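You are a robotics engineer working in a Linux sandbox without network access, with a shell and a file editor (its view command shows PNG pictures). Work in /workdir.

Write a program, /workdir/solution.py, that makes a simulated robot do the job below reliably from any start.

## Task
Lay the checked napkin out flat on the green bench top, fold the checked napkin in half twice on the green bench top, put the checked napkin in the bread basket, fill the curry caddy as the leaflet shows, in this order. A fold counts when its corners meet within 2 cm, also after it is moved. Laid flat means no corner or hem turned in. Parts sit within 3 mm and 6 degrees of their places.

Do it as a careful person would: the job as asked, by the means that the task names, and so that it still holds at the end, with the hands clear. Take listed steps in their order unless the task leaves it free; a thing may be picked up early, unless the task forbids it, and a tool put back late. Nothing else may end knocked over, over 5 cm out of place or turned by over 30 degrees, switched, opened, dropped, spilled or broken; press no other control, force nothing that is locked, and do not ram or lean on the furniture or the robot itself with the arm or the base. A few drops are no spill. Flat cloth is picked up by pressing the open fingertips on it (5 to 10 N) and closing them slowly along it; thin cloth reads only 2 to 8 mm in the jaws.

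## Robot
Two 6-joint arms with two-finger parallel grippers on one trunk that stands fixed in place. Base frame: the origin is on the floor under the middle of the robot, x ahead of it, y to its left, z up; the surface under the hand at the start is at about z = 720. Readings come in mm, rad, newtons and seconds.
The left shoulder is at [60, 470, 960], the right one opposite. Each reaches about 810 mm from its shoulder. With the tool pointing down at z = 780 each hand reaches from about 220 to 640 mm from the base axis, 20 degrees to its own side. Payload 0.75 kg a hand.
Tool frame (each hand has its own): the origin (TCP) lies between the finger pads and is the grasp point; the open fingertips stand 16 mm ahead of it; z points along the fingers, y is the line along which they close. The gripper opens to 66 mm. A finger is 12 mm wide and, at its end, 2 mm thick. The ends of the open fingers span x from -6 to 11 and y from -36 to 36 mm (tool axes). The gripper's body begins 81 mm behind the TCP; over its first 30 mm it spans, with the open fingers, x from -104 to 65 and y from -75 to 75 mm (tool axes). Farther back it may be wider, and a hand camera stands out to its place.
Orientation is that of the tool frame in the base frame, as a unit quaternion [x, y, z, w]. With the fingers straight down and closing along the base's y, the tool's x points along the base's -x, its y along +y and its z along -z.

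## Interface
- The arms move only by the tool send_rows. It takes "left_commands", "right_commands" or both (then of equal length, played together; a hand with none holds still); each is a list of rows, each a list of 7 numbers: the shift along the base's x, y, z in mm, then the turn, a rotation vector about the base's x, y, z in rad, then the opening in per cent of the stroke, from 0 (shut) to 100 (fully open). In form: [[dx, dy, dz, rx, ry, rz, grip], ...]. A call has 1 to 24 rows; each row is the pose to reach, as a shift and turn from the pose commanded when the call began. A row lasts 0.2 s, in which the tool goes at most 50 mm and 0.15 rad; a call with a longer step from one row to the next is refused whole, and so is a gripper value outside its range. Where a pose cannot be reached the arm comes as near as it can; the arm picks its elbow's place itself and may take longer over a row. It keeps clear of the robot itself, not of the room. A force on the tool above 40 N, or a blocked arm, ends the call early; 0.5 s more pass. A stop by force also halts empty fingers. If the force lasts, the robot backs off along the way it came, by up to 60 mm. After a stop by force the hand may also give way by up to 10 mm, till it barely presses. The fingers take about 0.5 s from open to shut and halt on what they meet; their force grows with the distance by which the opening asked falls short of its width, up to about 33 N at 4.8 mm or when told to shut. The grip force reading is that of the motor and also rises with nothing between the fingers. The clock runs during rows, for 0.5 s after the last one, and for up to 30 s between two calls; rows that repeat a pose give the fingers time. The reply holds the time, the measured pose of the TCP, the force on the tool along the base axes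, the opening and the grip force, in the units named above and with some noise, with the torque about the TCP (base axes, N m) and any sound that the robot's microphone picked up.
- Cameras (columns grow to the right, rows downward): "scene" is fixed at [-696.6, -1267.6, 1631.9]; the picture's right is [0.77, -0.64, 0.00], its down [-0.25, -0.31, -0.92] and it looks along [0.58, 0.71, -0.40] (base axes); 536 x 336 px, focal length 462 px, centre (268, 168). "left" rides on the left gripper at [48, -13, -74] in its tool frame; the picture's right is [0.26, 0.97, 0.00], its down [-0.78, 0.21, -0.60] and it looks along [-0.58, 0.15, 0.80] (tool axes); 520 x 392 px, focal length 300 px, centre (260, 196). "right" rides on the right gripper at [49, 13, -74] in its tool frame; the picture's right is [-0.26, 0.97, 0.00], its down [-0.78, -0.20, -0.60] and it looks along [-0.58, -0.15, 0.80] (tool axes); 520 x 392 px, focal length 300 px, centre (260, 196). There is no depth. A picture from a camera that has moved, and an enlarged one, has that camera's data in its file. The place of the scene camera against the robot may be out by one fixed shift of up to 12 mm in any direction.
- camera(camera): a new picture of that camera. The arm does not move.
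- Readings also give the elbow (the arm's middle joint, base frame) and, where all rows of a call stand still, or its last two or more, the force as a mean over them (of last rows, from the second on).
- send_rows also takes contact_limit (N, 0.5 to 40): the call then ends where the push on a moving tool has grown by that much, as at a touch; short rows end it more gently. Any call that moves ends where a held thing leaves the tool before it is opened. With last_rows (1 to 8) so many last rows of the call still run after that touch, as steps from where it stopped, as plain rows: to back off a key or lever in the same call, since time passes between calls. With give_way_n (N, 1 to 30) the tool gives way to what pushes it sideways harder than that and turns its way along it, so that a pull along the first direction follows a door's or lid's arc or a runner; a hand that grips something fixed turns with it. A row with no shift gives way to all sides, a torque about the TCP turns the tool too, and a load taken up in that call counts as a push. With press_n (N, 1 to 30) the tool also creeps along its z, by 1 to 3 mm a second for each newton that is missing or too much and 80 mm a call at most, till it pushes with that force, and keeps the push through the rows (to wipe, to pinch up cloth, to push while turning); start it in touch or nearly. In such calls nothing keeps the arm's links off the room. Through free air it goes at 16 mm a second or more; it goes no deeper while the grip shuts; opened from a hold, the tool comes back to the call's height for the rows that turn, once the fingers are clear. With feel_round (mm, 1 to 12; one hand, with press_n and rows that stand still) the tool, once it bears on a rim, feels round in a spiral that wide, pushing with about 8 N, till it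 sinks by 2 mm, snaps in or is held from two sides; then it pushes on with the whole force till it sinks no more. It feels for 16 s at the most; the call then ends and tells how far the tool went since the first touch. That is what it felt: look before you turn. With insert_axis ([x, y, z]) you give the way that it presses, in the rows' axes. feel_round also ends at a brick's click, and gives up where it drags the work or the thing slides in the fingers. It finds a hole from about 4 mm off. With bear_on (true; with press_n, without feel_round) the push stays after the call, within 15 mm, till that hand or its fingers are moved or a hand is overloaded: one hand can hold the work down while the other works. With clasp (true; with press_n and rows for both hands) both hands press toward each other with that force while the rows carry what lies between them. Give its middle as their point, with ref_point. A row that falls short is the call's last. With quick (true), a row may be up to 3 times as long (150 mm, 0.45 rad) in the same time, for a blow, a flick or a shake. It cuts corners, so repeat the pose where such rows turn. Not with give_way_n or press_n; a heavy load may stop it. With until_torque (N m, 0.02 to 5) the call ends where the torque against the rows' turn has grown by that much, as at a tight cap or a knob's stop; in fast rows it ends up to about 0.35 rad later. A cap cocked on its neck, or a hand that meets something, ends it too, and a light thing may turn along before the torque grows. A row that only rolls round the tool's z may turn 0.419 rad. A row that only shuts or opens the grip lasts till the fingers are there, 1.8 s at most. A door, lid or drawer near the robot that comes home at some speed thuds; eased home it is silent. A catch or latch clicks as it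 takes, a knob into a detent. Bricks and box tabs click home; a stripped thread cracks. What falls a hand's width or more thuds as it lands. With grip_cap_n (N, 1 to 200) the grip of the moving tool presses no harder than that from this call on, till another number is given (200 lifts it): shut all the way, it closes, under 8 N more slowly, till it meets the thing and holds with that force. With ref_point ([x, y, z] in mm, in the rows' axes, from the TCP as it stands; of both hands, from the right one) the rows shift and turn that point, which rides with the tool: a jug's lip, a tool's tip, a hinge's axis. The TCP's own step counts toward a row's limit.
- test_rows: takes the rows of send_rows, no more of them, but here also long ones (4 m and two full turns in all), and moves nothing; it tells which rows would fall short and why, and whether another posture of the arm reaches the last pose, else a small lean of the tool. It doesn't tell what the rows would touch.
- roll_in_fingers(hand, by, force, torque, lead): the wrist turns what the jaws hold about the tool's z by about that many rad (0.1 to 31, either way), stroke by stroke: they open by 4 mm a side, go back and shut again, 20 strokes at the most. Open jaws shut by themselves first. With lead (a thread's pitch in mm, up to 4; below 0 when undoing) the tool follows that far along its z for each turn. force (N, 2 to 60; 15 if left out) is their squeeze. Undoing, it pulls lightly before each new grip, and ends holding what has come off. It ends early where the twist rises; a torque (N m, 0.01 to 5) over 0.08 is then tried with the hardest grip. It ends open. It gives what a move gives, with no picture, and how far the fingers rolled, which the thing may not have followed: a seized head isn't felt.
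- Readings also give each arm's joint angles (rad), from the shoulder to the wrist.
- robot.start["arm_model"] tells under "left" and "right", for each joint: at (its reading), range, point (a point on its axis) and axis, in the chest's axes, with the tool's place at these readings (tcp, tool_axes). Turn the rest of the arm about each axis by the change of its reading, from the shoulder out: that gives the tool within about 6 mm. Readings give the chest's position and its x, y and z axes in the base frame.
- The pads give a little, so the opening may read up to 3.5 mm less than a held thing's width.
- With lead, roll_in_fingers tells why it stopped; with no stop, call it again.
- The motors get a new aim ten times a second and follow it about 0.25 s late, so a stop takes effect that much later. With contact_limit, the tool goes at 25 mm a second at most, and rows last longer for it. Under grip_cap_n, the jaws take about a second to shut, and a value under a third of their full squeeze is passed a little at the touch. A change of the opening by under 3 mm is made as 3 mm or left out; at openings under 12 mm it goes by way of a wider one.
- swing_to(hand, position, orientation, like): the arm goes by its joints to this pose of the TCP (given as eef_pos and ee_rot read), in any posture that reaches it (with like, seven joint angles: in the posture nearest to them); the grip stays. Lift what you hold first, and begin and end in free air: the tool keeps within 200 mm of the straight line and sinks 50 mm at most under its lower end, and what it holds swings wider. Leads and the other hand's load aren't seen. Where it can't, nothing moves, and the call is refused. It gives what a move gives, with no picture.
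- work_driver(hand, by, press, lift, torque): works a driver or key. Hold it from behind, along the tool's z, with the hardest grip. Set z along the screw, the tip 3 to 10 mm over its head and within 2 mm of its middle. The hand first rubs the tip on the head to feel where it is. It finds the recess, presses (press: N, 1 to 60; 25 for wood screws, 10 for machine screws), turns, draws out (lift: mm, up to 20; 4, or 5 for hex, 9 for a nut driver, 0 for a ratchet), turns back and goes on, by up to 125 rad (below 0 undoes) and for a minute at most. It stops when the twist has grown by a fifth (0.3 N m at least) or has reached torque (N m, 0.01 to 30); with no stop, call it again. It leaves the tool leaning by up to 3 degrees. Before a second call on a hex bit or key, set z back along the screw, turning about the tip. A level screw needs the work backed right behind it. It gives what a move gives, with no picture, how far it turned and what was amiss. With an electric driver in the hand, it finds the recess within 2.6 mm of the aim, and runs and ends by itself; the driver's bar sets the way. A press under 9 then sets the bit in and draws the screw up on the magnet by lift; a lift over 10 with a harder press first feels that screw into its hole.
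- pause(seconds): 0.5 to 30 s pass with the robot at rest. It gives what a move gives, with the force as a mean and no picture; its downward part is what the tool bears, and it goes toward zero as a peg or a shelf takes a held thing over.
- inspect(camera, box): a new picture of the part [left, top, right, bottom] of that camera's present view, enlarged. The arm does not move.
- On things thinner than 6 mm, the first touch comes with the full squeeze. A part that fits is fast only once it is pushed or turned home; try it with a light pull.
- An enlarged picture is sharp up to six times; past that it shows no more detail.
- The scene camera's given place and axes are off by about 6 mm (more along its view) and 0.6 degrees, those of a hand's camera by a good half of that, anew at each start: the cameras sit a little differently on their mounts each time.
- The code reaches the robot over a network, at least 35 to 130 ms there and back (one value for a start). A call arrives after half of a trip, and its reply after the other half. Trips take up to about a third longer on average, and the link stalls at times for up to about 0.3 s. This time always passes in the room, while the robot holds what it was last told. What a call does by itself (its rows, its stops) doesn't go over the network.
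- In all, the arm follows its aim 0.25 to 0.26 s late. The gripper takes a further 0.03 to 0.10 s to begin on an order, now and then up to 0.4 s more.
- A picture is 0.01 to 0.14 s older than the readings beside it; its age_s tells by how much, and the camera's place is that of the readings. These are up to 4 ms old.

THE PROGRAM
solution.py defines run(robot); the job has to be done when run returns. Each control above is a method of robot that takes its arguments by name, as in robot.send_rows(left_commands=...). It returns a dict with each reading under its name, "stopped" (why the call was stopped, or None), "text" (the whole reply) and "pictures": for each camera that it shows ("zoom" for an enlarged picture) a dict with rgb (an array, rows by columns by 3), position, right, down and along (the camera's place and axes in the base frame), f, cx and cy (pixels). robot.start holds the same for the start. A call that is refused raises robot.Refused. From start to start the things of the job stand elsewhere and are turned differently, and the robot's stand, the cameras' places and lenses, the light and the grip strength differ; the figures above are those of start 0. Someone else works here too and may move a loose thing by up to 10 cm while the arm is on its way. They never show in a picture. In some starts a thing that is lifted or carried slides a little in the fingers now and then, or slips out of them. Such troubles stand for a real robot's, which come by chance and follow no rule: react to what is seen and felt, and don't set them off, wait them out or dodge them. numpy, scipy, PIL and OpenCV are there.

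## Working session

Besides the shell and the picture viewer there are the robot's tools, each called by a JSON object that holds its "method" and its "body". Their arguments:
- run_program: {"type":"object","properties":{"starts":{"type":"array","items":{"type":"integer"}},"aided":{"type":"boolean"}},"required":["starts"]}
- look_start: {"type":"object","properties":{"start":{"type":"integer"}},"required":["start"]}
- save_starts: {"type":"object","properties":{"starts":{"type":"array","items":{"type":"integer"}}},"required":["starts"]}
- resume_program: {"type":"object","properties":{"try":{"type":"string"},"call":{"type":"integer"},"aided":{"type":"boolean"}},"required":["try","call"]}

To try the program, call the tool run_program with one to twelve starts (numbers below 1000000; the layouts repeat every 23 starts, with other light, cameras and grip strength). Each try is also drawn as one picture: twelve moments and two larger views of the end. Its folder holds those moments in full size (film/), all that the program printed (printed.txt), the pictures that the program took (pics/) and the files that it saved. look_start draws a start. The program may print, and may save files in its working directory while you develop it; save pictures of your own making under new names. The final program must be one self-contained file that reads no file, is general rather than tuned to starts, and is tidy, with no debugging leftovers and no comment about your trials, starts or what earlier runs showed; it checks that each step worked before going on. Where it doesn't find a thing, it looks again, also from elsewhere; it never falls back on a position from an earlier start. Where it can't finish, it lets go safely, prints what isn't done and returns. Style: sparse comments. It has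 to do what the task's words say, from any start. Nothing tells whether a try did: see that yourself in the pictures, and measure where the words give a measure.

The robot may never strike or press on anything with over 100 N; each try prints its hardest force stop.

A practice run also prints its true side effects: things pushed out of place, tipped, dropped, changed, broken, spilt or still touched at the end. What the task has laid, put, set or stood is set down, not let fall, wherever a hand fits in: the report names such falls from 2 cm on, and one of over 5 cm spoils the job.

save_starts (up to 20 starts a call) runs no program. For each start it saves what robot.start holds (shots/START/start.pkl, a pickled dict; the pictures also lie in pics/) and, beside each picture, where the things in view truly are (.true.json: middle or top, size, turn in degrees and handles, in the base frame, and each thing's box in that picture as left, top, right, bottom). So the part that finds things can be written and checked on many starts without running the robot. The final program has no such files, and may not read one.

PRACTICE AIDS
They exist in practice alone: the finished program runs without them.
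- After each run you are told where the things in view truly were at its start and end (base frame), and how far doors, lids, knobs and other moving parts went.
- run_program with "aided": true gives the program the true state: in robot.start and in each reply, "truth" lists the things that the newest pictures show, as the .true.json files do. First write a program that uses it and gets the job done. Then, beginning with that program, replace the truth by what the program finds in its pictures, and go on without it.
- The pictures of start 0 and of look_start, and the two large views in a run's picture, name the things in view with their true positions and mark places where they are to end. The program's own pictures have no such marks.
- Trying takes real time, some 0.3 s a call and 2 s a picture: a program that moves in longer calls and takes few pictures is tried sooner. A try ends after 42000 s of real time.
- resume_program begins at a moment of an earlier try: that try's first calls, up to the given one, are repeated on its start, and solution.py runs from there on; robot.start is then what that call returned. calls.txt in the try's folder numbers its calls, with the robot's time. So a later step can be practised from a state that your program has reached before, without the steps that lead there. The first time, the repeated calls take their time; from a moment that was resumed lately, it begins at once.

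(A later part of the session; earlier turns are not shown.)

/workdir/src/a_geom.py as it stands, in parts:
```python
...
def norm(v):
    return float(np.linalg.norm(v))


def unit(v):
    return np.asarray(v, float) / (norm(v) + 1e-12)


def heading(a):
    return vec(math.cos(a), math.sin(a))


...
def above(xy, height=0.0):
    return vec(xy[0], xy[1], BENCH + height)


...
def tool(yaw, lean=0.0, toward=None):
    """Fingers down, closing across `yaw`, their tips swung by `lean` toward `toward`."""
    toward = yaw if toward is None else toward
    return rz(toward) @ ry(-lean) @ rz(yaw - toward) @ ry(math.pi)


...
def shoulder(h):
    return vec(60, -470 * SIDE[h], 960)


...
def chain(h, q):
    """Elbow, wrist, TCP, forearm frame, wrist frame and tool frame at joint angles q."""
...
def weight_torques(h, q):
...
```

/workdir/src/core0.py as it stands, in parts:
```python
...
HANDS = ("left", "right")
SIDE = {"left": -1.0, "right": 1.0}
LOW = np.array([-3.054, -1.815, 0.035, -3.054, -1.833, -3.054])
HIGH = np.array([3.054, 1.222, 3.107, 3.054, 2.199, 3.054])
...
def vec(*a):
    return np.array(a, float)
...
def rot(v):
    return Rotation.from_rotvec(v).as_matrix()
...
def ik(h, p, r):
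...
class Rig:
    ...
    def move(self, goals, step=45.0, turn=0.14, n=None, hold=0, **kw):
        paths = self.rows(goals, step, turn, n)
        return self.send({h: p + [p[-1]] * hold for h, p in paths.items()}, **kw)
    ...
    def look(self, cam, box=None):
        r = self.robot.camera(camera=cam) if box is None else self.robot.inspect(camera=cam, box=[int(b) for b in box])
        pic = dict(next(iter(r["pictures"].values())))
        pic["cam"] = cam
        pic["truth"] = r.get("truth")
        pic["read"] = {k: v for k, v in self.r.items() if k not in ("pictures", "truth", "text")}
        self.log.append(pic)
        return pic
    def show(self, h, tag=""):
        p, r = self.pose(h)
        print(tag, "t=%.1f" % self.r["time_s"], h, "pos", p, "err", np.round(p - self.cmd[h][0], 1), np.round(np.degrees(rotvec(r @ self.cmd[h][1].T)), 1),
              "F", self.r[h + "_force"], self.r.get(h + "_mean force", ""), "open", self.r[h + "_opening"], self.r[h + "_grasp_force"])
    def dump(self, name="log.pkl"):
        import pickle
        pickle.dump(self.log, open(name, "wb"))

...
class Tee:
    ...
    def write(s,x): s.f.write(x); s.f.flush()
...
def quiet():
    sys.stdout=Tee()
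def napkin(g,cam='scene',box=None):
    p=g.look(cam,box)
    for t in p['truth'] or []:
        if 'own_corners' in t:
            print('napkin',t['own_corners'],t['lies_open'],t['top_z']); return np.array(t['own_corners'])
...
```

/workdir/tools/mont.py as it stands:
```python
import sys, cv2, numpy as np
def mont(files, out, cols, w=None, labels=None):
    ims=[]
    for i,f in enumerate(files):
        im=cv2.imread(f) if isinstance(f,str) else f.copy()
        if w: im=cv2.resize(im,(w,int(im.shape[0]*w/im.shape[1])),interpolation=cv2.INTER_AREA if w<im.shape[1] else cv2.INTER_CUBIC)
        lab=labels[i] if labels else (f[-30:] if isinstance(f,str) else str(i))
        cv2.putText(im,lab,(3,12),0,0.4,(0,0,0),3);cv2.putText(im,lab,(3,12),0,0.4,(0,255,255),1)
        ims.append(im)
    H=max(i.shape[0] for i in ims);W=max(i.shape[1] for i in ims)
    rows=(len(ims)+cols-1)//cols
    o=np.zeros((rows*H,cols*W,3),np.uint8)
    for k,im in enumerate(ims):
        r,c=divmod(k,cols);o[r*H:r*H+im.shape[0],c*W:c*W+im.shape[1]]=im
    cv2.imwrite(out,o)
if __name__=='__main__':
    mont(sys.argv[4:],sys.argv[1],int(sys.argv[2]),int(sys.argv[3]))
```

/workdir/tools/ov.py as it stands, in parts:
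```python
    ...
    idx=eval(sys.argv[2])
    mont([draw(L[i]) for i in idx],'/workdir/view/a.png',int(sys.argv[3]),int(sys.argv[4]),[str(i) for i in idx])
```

```bash
cd /workdir; cat > src/b_view.py <<'E'


# ---------------------------------------------------------------- calibration

def nominal_mount(h):
    s = SIDE[h]
    right = unit(vec(-0.2558 * s, 0.9667, 0))
    along = vec(-0.5769, -0.1526 * s, 0.8025)
    along = unit(along - (along @ right) * right)
    return vec(48.5, 12.8 * s, -73.5), np.column_stack([right, np.cross(along, right), along])


class Arm:
    """How one arm and its camera truly lie against the motors' readings."""
    # joint zeros, give under weight, play, camera shift, camera turn, lens (scale, barrel, centre)
    MEAN = np.zeros(26)
    SPREAD = np.concatenate([[.05] * 6, [.01, .01, .05, .05], [.02] * 6, [3] * 3, [.02] * 3, [.03, .1, .02, .02]])

    def __init__(self, h):
        self.h = h
        self.x = self.MEAN.copy()
        self.mount = nominal_mount(h)

    def true(self, q, x=None):
        x = self.x if x is None else x
        load = weight_torques(self.h, q)
        c = chain(self.h, q + x[:6] + np.r_[0, x[6:10], 0] * load + x[10:16] * np.tanh(load / 0.05))
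        return c[2], c[5]

    def camera(self, q, x=None):
        x = self.x if x is None else x
        p, r = self.true(q, x)
        return p + r @ (self.mount[0] + x[16:19]), r @ self.mount[1] @ rot(x[19:22])

    def reading_for(self, p, r):
        """The pose to be read when the tool truly stands at (p, r)."""
        pr, rr = p, r
        for _ in range(3):
            pt, rt = self.true(ik(self.h, pr, rr))
            pr, rr = pr + p - pt, r @ rt.T @ rr
        return pr, rr


def through_lens(c, lens):
    n = c[..., :2] / np.maximum(c[..., 2:], 1.0)
    r2 = np.minimum((n * n).sum(-1, keepdims=True), 1.8)
    return n * (1 + lens[0]) * (1 + lens[1] * r2) + lens[2:]


# ---------------------------------------------------------------- pictures

def sample(img, uv, outside=0.0):
    uv = np.asarray(uv, np.float32)
    flat = uv.reshape(-1, 1, 2) if uv.ndim != 3 else uv
    out = cv2.remap(img.astype(np.float32), flat, None, cv2.INTER_LINEAR, borderValue=(outside,) * 4)
    return out.reshape(uv.shape[:-1] + img.shape[2:])


class View:
    """A hand camera's picture, with its colours taken against the bench's."""

    def __init__(self, arm, pic, tint=None):
        self.arm = arm
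        self.f, self.c = pic["f"], vec(pic["cx"], pic["cy"])
        r = np.column_stack([pic["right"], pic["down"], pic["along"]]) @ arm.mount[1].T
        self.q = ik(arm.h, np.asarray(pic["position"], float) - r @ arm.mount[0], r)
        self.rgb = cv2.GaussianBlur(np.asarray(pic["rgb"], np.float32), (0, 0), 0.7)
        log = np.log(self.rgb + 8)
        a, b = log[..., 0] - log[..., 1], log[..., 2] - log[..., 1]
        green = (a < -0.03) & (a > -0.35) & (b < -0.05) & (b > -0.35) & (self.rgb[..., 1] > 45)
        if tint is not None:
            green &= np.hypot(a - tint[0], b - tint[1]) < 0.09
        if green.sum() > 3000 or tint is None:
            tint = [float(np.median(v[green])) if green.any() else v0
                    for v, v0 in ((a, -0.15), (b, -0.18), (self.rgb[..., 1], 110.0))]
        self.tint = tint
        self.a, self.b = a - tint[0], b - tint[1]
        self.light = self.rgb[..., 1] / tint[2]
        dark = (self.rgb.max(2) < 0.6 * tint[2]) & (abs(self.a - 0.17) < 0.13) & (self.b > 0.02)
        dark = cv2.morphologyEx(dark.astype(np.uint8), cv2.MORPH_OPEN, np.ones((5, 5), np.uint8))
        count, label, stats, _ = cv2.connectedComponentsWithStats(dark)
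        self.dark = ((stats[:, 4] > 1200) & (np.arange(count) > 0))[label]
        self.free = 1.0 - cv2.dilate(self.dark.astype(np.float32), np.ones((7, 7), np.uint8))
        self.place()

    def place(self, nudge=np.zeros(6)):
        self.p, self.r = self.arm.camera(self.q)
        self.p, self.r = self.p + nudge[:3], rot(nudge[3:]) @ self.r
        self.lens = self.arm.x[22:].copy()

    def project(self, points):
        c = (np.asarray(points, float) - self.p) @ self.r
        uv = through_lens(c, self.lens) * self.f + self.c
        return np.where(c[..., 2:] > 5, uv, -1e4)

    def rays(self, uv):
        d = ((np.asarray(uv, float) - self.c) / self.f - self.lens[2:]) / (1 + self.lens[0])
        n = d
        for _ in range(6):
            n = d / (1 + self.lens[1] * np.minimum((n * n).sum(-1, keepdims=True), 1.8))
        return np.concatenate([n, np.ones_like(n[..., :1])], -1) @ self.r.T

    def onto(self, uv, height=0.0):
        d = self.rays(uv)
        return (self.p + d * (BENCH + height - self.p[2]) / np.minimum(d[..., 2:], -0.02))[..., :2]

    def pixels(self, xy, height=0.0):
        xy = np.asarray(xy, float)
        return self.project(np.concatenate([xy, np.full_like(xy[..., :1], BENCH + height)], -1))

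    def mask(self, kind):
        a, b = self.a, self.b
        if kind == "bench":
            return (np.hypot(a - 0.01, b) < 0.1) & ~self.dark
        if kind == "red":
            return (a > 0.6) & (b > -0.6)
        if kind == "yellow":
            return (b < -0.48) & (a > 0.22) & (a < 0.65)
        if kind == "green":
            return (a < -0.1) | ((b < -0.18) & (a < 0.16))
        if kind == "wood":
            return (abs(a - 0.42) < 0.16) & (b < -0.12) & (b > -0.55)
        if kind == "grey":
            return (abs(a - 0.2) < 0.12) & (b > 0.0) & ~self.dark
        return (a > 0.15) & (b > -0.07) & ~self.dark

    def vivid(self, colour):
        """How bright and pure a part's colour is, with the bench near zero."""
        red, green, blue = np.moveaxis(self.rgb * np.exp([-self.tint[0], 0, -self.tint[1]]) / self.tint[2], 2, 0)
        return {"red": red - green, "yellow": green - blue, "green": green - red}[colour]


# ---------------------------------------------------------------- pots, lids and rings

COLOURS = ("yellow", "red", "green")
# radius and height of the circle that is measured
ROUND = {"pot": (22.5, 42.0), "lid": (25.0, 9.0), "ring": (27.5, 24.0)}
TURN = np.array([heading(a) for a in np.linspace(0, 2 * math.pi, 48, endpoint=False)])


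def fit_circle(points, centre, radius, slack=1.0):
    x = np.r_[centre, radius]
    for _ in range(8):
        d = points - x[:2]
        dist = np.linalg.norm(d, axis=1)
        miss = dist - x[2]
        w = 1 / (1 + (miss / slack) ** 2)
        jac = np.c_[d / dist[:, None], np.ones(len(d))]
        hold = np.diag([1e-3, 1e-3, 0.3])
        x += np.linalg.solve(jac.T @ (jac * w[:, None]) + hold, jac.T @ (w * miss) + hold @ vec(0, 0, radius - x[2]))
    return x[:2], x[2], abs(np.linalg.norm(points - x[:2], axis=1) - x[2])


def fit_round(view, kind, colour, xy, height=None, reach=7.0):
    """Centre, radius and share of the outline found, for a rim or a lid near xy."""
    radius = ROUND[kind][0]
    height = ROUND[kind][1] if height is None else height
    vivid = view.vivid(colour)
    grain = max(0.5, norm(above(xy, height) - view.p) / view.f)
    half = max(2.0, 1.6 * grain)

    def response(centres, radii):
        def ring(r):
            uv = view.pixels(centres[:, None] + TURN[None] * np.reshape(r, (-1, 1, 1)), height)
            return sample(vivid, uv), sample(view.free, uv) > 0.99
        (inner, ok1), (outer, ok2) = ring(radii - half), ring(radii + half)
        if kind == "lid":
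            return inner - outer, ok1 & ok2
        return ring(radii)[0] - (inner + outer) / 2, ok1 & ok2

    steps = np.arange(-reach, reach + 0.1, 1.0)
    grid = np.array([(i, j, k) for i in steps for j in steps for k in (-0.07, 0, 0.07)])
    value, ok = response(xy + grid[:, :2], radius * (1 + grid[:, 2]))
    best = grid[np.argmax((np.clip(value, -0.05, 0.2) * ok).sum(1))]
    xy, found = xy + best[:2], radius * (1 + best[2])
    share = 0.0
    for span in (2.5, 1.5):
        radii = found + np.linspace(-1, 1, 21) * max(span, 1.3 * grain)
        value, ok = response(xy[None], radii)
        weight = np.maximum(value - 0.6 * value.max(0), 0)
        peak = value.argmax(0)
        good = ok.all(0) & (value.max(0) > 0.025) & (peak > 0) & (peak < 20)
        if good.sum() < 14:
            return None
        at = (weight * radii[:, None]).sum(0)[good] / weight.sum(0)[good]
        xy, found, miss = fit_circle(xy + TURN[good] * at[:, None], xy, radius, 0.5 * grain)
        share = (miss < 0.4 + 0.5 * grain).sum() / len(TURN)
    return xy, found, share


def share_of(view, kind, xy, radius, height):
    uv = view.pixels(xy + TURN * radius, height)
    free = sample(view.free, uv) > 0.99
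    return float(sample(view.mask(kind), uv)[free].mean()) if free.sum() > 8 else 0.0


def looks_like(view, kind, colour, xy, scale=1.0):
    radius, height = ROUND[kind]
    if kind == "ring":
        hole = max(share_of(view, "wood", xy, 6, z) for z in (12, 24))
        return hole * min(1.0, 4 * share_of(view, "bench", xy, 56 * scale, 8))
    around = min(1.0, 2 * share_of(view, "bench", xy, 40 * scale, height / 2))
    if kind == "lid":
        knob = max(share_of(view, "grey", xy, 3, z) for z in (20, 24))
        return around * knob * share_of(view, colour, xy, 20 * scale, height)
    return around * min(share_of(view, colour, xy, r * scale, height) for r in (3, 10, 22))


def find_parts(view):
    """The pots, lids and rings in a picture: {(kind, colour): (xy, quality)}."""
    found = {}
    for colour in COLOURS:
        blobs = cv2.morphologyEx(view.mask(colour).astype(np.uint8), cv2.MORPH_CLOSE, np.ones((3, 3), np.uint8))
        for outline in cv2.findContours(blobs, cv2.RETR_EXTERNAL, cv2.CHAIN_APPROX_NONE)[0]:
            if len(outline) < 30:
                continue
            for kind, (radius, height) in ROUND.items():
                pts = view.onto(cv2.convexHull(outline)[:, 0], height)
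                centre, size = cv2.minEnclosingCircle(pts.astype(np.float32))
                out = np.array(centre) - view.p[:2]
                if not 19 < size < 75 or norm(out) > 2.2 * (view.p[2] - BENCH):
                    continue
                guess = centre + unit(out) * max(0.0, size - radius - 2) * (kind != "lid")
                fit = fit_round(view, kind, colour, guess)
                if fit is None or abs(fit[1] / radius - 1) > 0.17 or fit[2] < 0.45:
                    continue
                like = looks_like(view, kind, colour, fit[0], fit[1] / radius)
                if like > 0.5 and like * fit[2] > found.get((kind, colour), (0, 0))[1]:
                    found[kind, colour] = fit[0], like * fit[2], fit[1]
    return found
E
cat > tools/dev.py <<'E'
import sys,pickle,glob,os,time,json
sys.path.insert(0,'/workdir/tools')
from mont import mont
for _f in sorted(glob.glob('/workdir/src/[a-y]_*.py')): exec(compile(open(_f).read(),_f,'exec'))
np.set_printoptions(precision=2,suppress=True,linewidth=200)
def truth_parts(truth):
    o={}
    for t in truth:
        n=t['name'].split()
        if n[-1] in('pot','lid'): o[n[-1],n[0]]=np.array(t['centre'][:2])
        if n[-1]=='caddy':
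            for k,c in enumerate(COLOURS): o['ring',c]=np.array(t['centre'][:2])+(k-1)*70*heading(math.radians(t['yaw']))
    return o
def bgr(p): return np.asarray(p['rgb'])[...,::-1].astype(np.uint8).copy()
E
cat > /tmp/t.py <<'E'
exec(open('/workdir/tools/dev.py').read())
ims=[]
for s in (3,4):
  L=pickle.load(open(f'runs/004_start{s}/log.pkl','rb'))
  for p in L[:20]:
    t=time.time();v=View(Arm(p['cam']),p); f=find_parts(v); im=bgr(p); t=time.time()-t
    for (k,c),(xy,q,r) in f.items():
        P=v.pixels(xy+TURN*r,ROUND[k][1]); cv2.polylines(im,[(P*16).astype(np.int32)],True,(255,255,0),1,cv2.LINE_AA,4)
        cv2.putText(im,'%s%s %.2f %.1f'%(c[0],k,q,r),tuple(P.mean(0).astype(int)+[-30,-15]),0,.4,(255,255,255))
    if f: ims.append(im)
print(t)
mont(ims[:20],'view/a.png',4,500)
E
python3 /tmp/t.py
```

```text
0.09438943862915039
```

View /workdir/view/a.png

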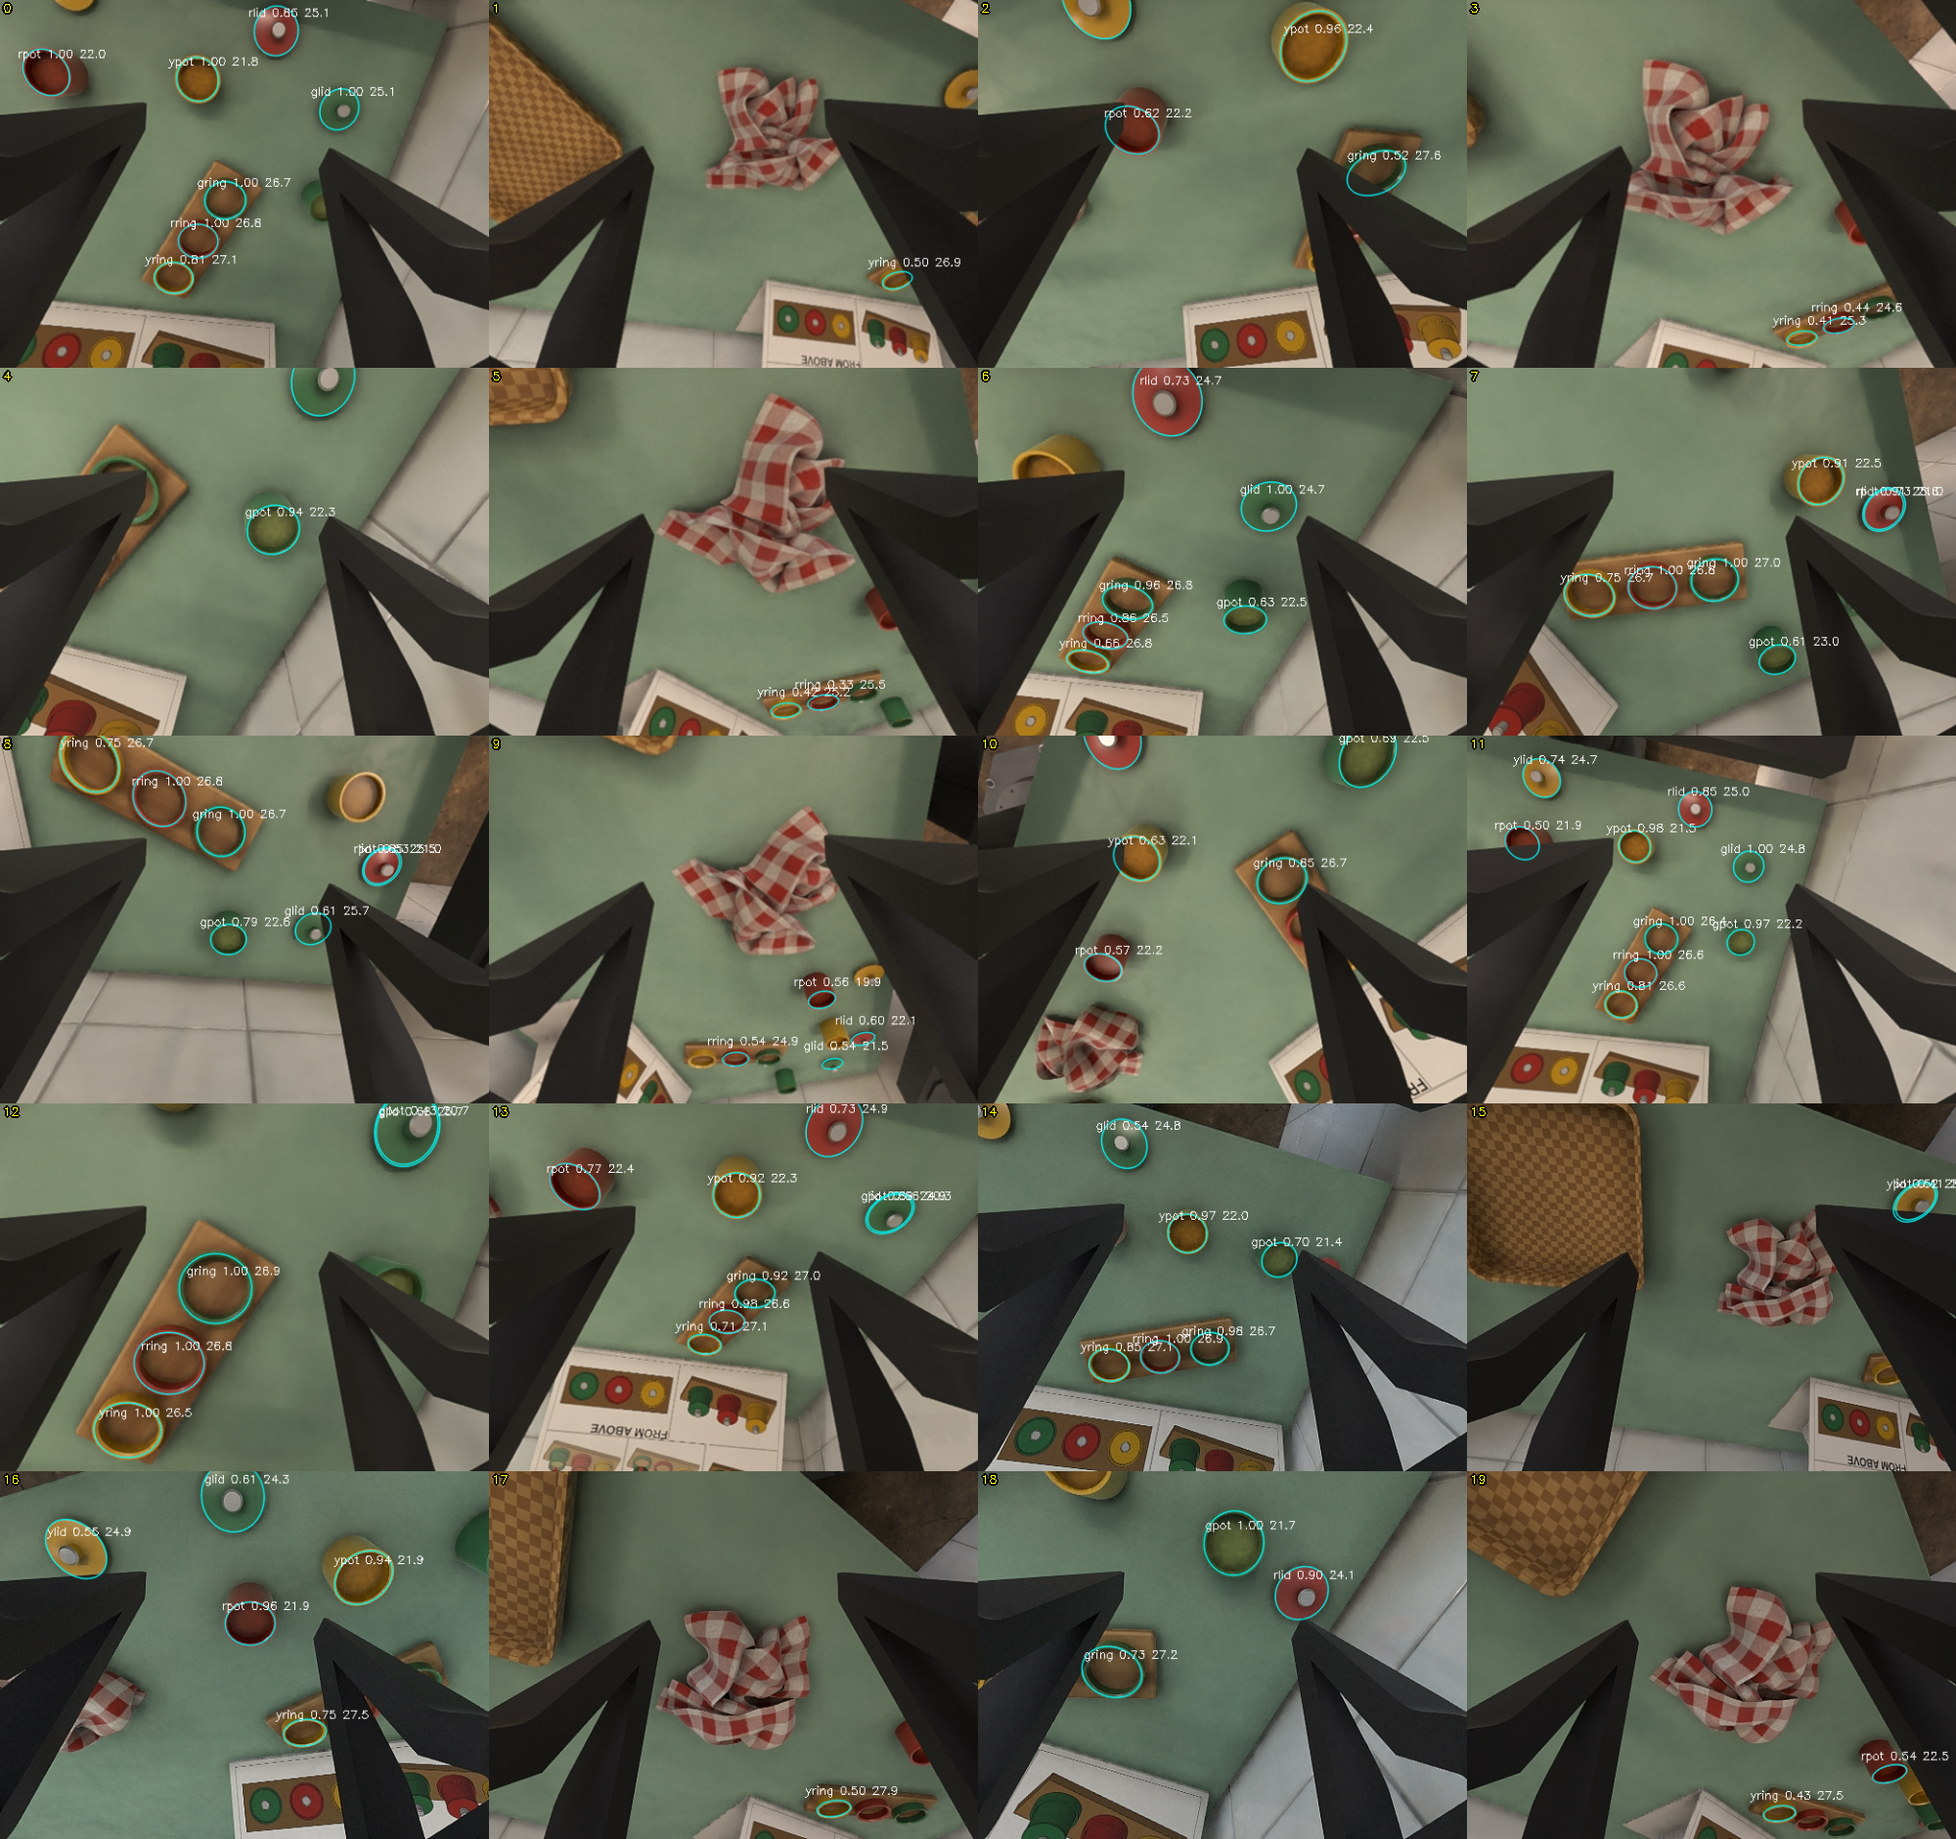

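```bash
cd /workdir; python3 - <<'E'
s=open('src/b_view.py').read()
s=s.replace('ROUND = {"pot": (22.5, 42.0), "lid": (25.0, 9.0), "ring": (27.5, 24.0)}','ROUND = {"lid": (25.0, 9.0), "ring": (26.8, 24.0), "pot": (22.3, 42.0)}')
s=s.replace('''                if like > 0.5 and like * fit[2] > found.get((kind, colour), (0, 0))[1]:
                    found[kind, colour] = fit[0], like * fit[2], fit[1]
''','''                if like > 0.5:
                    if like * fit[2] > found.get((kind, colour), (0, 0))[1]:
                        found[kind, colour] = fit[0], like * fit[2], fit[1]
                    break
''')
open('src/b_view.py','w').write(s)
E
cat > /tmp/t.py <<'E'
exec(open('/workdir/tools/dev.py').read())
for s in (2,3,4):
  L=pickle.load(open(f'runs/004_start{s}/log.pkl','rb'))
  T={}
  for p in L: T.update(truth_parts(p['truth']))
  arm=Arm('left'); obs=[]
  for p in L[:20]:
    if p['cam']!='left': continue
    v=View(arm,p); f=find_parts(v)
    obs.append((v,[(k,v.pixels(xy,ROUND[k[0]][1])) for k,(xy,q,r) in f.items() if q>0.55]))
  def fit(free,verbose=False):
    idx=np.array(free)
    def res(y):
        x=np.zeros(26); x[idx]=y[3:]*Arm.SPREAD[idx]; arm.x=x; out=[]
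        for v,o in obs:
            v.place()
            for k,uv in o:
                xy=T[k]; z=ROUND[k[0]][1]
                if k[0]=='ring': xy=xy+(xy-T['ring','red'])*y[0]/70
                if k[0]=='lid': z=z+y[1]
                out.append(v.pixels(xy,z)-uv)
        return np.r_[np.ravel(out),y*0.2]
    r=least_squares(res,np.zeros(len(idx)+3),loss='soft_l1')
    e=res(r.x)[:-len(r.x)].reshape(-1,2)
    x=arm.x
    print(s,len(e),'rms %.2f med %.2f'%(e.std(),np.median(abs(e))),'geo',r.x[:2],'off',np.degrees(x[:6]),'sag',np.degrees(x[6:10]),'play',np.degrees(x[10:16]),'m',x[16:19],np.degrees(x[19:22]),'lens',x[22:]*100)
    if verbose:
        i=0
        for v,o in obs: print('   ',np.round(e[i:i+len(o)].ravel(),1)); i+=len(o)
  fit([*range(6),*range(16,22)])
  fit([*range(6),*range(16,24)])
  fit([*range(10),*range(16,24)])
  fit([*range(26)],s==3)
E
python3 /tmp/t.py
```

```text
2 52 rms 0.54 med 0.29 geo [ 1.92 -0.59] off [ 0.27  0.01 -0.11 -0.21 -0.17 -1.84] sag [0. 0. 0. 0.] play [0. 0. 0. 0. 0. 0.] m [ 0.13  0.99 -0.32] [-0.63 -0.15  0.09] lens [0. 0. 0. 0.]
2 52 rms 0.54 med 0.30 geo [ 1.95 -0.55] off [ 0.28 -0.01 -0.09 -0.22 -0.18 -1.84] sag [0. 0. 0. 0.] play [0. 0. 0. 0. 0. 0.] m [-0.36  1.18  0.38] [-0.63 -0.16  0.08] lens [-0.17 -0.36  0.    0.  ]
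2 52 rms 0.50 med 0.27 geo [ 1.87 -0.38] off [ 0.26 -0.28  0.43 -0.19 -0.28 -1.79] sag [-0.03  0.11 -0.18 -0.01] play [0. 0. 0. 0. 0. 0.] m [-1.02  0.93 -0.74] [-0.45 -0.12  0.17] lens [-0.15  0.16  0.    0.  ]
2 52 rms 0.47 med 0.27 geo [ 1.89 -0.1 ] off [ 0.13 -0.37  0.49 -0.11 -0.3  -1.92] sag [-0.03  0.13  0.22 -0.29] play [ 0.    0.06 -0.08 -0.05  0.05 -0.  ] m [-1.47  0.03 -0.45] [-0.32 -0.24  0.26] lens [-0.27  0.35 -0.56 -0.18]
3 51 rms 0.44 med 0.28 geo [ 2.11 -0.69] off [ 0.    0.05  0.16  0.06 -0.46 -3.12] sag [0. 0. 0. 0.] play [0. 0. 0. 0. 0. 0.] m [ 3.78  3.42 -1.9 ] [-0.44 -0.11 -0.14] lens [0. 0. 0. 0.]
3 51 rms 0.43 med 0.24 geo [ 2.22 -0.56] off [ 0.   -0.06  0.29  0.05 -0.55 -3.07] sag [0. 0. 0. 0.] play [0. 0. 0. 0. 0. 0.] m [ 2.68  3.37 -0.54] [-0.43 -0.08 -0.07] lens [-0.33 -0.69  0.    0.  ]
3 51 rms 0.39 med 0.19 geo [ 2.05 -0.08] off [-0.12 -0.04  0.5   0.14 -1.06 -3.06] sag [-0.   -0.05  0.63  0.64] play [0. 0. 0. 0. 0. 0.] m [ 1.85  2.41 -2.52] [-0.39  0.06  0.2 ] lens [-0.46 -0.67  0.    0.  ]
3 51 rms 0.36 med 0.17 geo [ 2.07 -0.5 ] off [-0.07 -0.13  0.45  0.11 -1.11 -3.08] sag [-0.01 -0.07 -0.1   0.73] play [-0.    0.02 -0.07  0.09 -0.03 -0.  ] m [ 1.82  2.34 -2.49] [-0.24 -0.09  0.1 ] lens [-0.44 -0.34 -0.37 -0.21]
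    [ 0.1 -0.1  0.3 -0.   0.1 -0.1 -0.  -0.   0.2 -0.1 -0.  -0.2  0.   0.2]
    [1.5 0.1 0.2 0.3]
    [-0.3 -0.3 -1.1 -0. ]
    [ 0.1 -0.1  0.2 -0.5 -0.9 -0.1 -0.   0.1 -0.4 -0.2 -0.9  0.5]
    [-0.1  0.6 -0.   0.  -0.2  0.1  0.  -0.1  0.5  0.8 -0.1 -0.2]
    [ 0.3  0.1 -0.2 -0.4  0.2 -0.5 -0.8 -0.4  0.1  0.1  0.2 -0.6]
    [ 0.5 -0.  -0.3  0.1 -0.4 -0.3]
    [ 0.2  0.5  0.2 -0.   0.1 -0.3 -0.1 -0.1 -0.1  0.1  0.5  0.3 -0.5 -0.  -0.5 -0.1]
    [ 0.4  0.2  0.1 -0.1 -0.1 -0.4  0.7  0.7]
    [ 0.1  0.4  0.2 -0.1  0.2 -0.2 -0.2  0.1  0.1 -0.1 -0.1  0.  -0.1  0.4]
4 45 rms 42.53 med 0.30 geo [1.3  0.06] off [ 0.53 -0.08 -0.08 -1.36  0.42  0.54] sag [0. 0. 0. 0.] play [0. 0. 0. 0. 0. 0.] m [ 1.44  3.29 -6.28] [ 0.4   0.25 -0.47] lens [0. 0. 0. 0.]
4 45 rms 41.01 med 0.59 geo [1.81 1.54] off [ 0.37 -0.66  0.13 -1.25  0.48  0.51] sag [0. 0. 0. 0.] play [0. 0. 0. 0. 0. 0.] m [-0.53  2.4   0.12] [ 0.11  0.41 -0.14] lens [ 0.93 -9.42  0.    0.  ]
4 45 rms 40.93 med 0.50 geo [1.85 1.64] off [ 0.43 -0.5  -0.1  -1.26  0.9   0.46] sag [ 0.02  0.05 -0.75 -0.33] play [0. 0. 0. 0. 0. 0.] m [0.47 2.94 1.93] [-0.04  0.35 -0.29] lens [ 1.03 -9.77  0.    0.  ]
4 45 rms 40.55 med 0.52 geo [2.02 3.29] off [ 0.15  0.68 -0.71 -1.02  0.94  0.09] sag [ 0.15 -0.03  0.07 -0.68] play [ 0.   -0.11  0.11 -0.08  0.34 -0.  ] m [2.56 1.42 3.57] [-0.1   0.11 -0.26] lens [  0.81 -11.35  -0.98  -1.16]
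```

```bash
cd /workdir; cat > /tmp/t.py <<'E'
exec(open('/workdir/tools/dev.py').read())
from scipy.optimize import differential_evolution
free=np.ones((392,520),np.uint8)
cv2.fillPoly(free,[np.array([(0,100),(168,100),(172,135),(40,392),(0,392)]),np.array([(362,150),(338,175),(370,392),(520,392),(520,235)])],0)
free[0]=free[-1]=0;free[:,0]=free[:,-1]=0
D={'left':cv2.distanceTransform(free,cv2.DIST_L2,5)-cv2.distanceTransform(1-free,cv2.DIST_L2,5)}; D['right']=D['left'][:,::-1].copy()
def pose(h,y):
    p=y[:3]; return p,tool(y[3],y[4],y[5])
for h in HANDS:
  arm=Arm(h)
  for q6max in (1.3,2.0,2.9):
    c=vec(420,70); 
    pts=np.array([above(c+vec(i,j)*190) for i in np.linspace(-1,1,5) for j in np.linspace(-1,1,5) if max(abs(i),abs(j))==1])
    def cost(y,show=False):
        p,r=pose(h,y); q=ik(h,p,r)
        pen=np.maximum(LOW+.12-q,0).sum()+np.maximum(q-HIGH+.12,0).sum()+max(0,.6-q[2])+max(0,.4-q[4])+max(0,abs(q[5])-q6max)+max(0,abs(q[3])-1.3)+max(0,norm(p-200*r[:,2]-shoulder(h))-595)/50
        cp=p+r@arm.mount[0]; cr=r@arm.mount[1]; X=(pts-cp)@cr; uv=X[:,:2]/np.maximum(X[:,2:],1)*300+[260,196]
        cl=np.clip(uv,0,[519,391]); m=(sample(D[h],cl)-np.linalg.norm(uv-cl,axis=1)).min()
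        d=above(c)-cp; ob=math.degrees(math.acos(-d[2]/norm(d)))
        if show: print(h,q6max,'y',y,'q',q,'margin %.0f ob %.0f dist %.0f pen %.2f'%(m,ob,norm(d),pen),'cam',cp)
        return pen*1000+max(0,5-m)*5+ob+norm(d)*0.05
    r=differential_evolution(cost,[(200,560),(-300,500),(950,1400),(-3.2,3.2),(0,1.2),(-3.2,3.2)],maxiter=70,popsize=12,seed=1,polish=False)
    cost(r.x,True)
E
python3 /tmp/t.py
```

```text
left 1.3 y [ 265.32  183.41 1243.84   -0.09    0.31   -1.93] q [0.79 0.08 0.85 0.32 2.06 0.87] margin 5 ob 21 dist 645 pen 0.00 cam [ 224.13  196.99 1321.54]
left 2.0 y [ 387.71   78.71 1247.67    1.24    0.92   -1.62] q [0.61 0.28 0.81 0.74 1.47 2.  ] margin 5 ob 5 dist 614 pen 0.00 cam [ 387.71  106.74 1332.13]
left 2.9 y [ 418.76   87.95 1253.86    2.95    0.94   -0.05] q [ 1.08  0.38  0.64 -0.77  1.53 -2.46] margin 7 ob 4 dist 619 pen 0.00 cam [ 389.38   95.03 1337.56]
right 1.3 y [ 272.77 -137.61 1215.58    1.73    0.2     0.06] q [ 1.09  0.23  0.72 -0.2   2.07 -0.74] margin 5 ob 29 dist 644 pen 0.00 cam [ 253.04 -188.43 1285.91]
right 2.0 y [ 395.21  -70.55 1228.18    2.9     0.89   -0.01] q [ 1.15  0.42  0.65 -0.79  1.6  -1.98] margin 6 ob 16 dist 614 pen 0.00 cam [ 365.98  -93.76 1308.97]
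right 2.9 y [ 365.22   28.22 1240.94   -1.33    0.98    1.51] q [0.84 0.44 0.62 0.57 1.26 2.24] margin 5 ob 9 dist 611 pen 0.00 cam [ 361.31   -5.09 1323.37]
```

```bash
cd /workdir; cat > exp/e3.py <<'E'
def run(robot):
    quiet()
    import time
    g = Rig(robot); t0=time.time()
    for h in HANDS:
        p=dict(robot.start['pictures'][h]); p['cam']=h; p['truth']=robot.start.get('truth'); g.log.append(p)
    S=[(((300,450,1100),0,-.35),((300,-220,1100),.5,-.15)),
       (((400,480,1020),.9,-.3),((330,20,1080),1.2,.45)),
       (((300,330,1060),-.5,-.25),((280,-40,980),.6,.1)),
       (((280,440,1150),-.2,-.2),((273,-138,1216),1.73,.2,.06)),
       (((265,183,1244),-.09,.31,-1.93),((350,-300,1100),0.9,-.3)),
       (((388,85,1245),1.24,.92,-1.62),((330,-330,1000),0.2,-.3))]
    for i,(l,r) in enumerate(S):
        g.move({'left':[(vec(*l[0]),tool(*l[1:]),100)],'right':[(vec(*r[0]),tool(*r[1:]),100)]},step=49,turn=.147,hold=1)
        for h in HANDS:
            g.show(h); p=g.look(h)
            if (h,i) in (('right',3),('left',4),('left',5)):
                c=napkin(g); c=np.array([t['centre'] for t in g.log[-1]['truth'] if 'own_corners' in t][0]); g.log.pop()
                X=c-p['position']; z=X@p['along']; u=260+300*(X@p['right'])/z; v=196+300*(X@p['down'])/z
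                g.look(h,[max(0,u-104),max(0,v-78),min(520,u+104),min(392,v+78)])
    g.dump(); print(time.time()-t0)
E
cat src/core0.py exp/e3.py > solution.py
```

```text
(no output)
```

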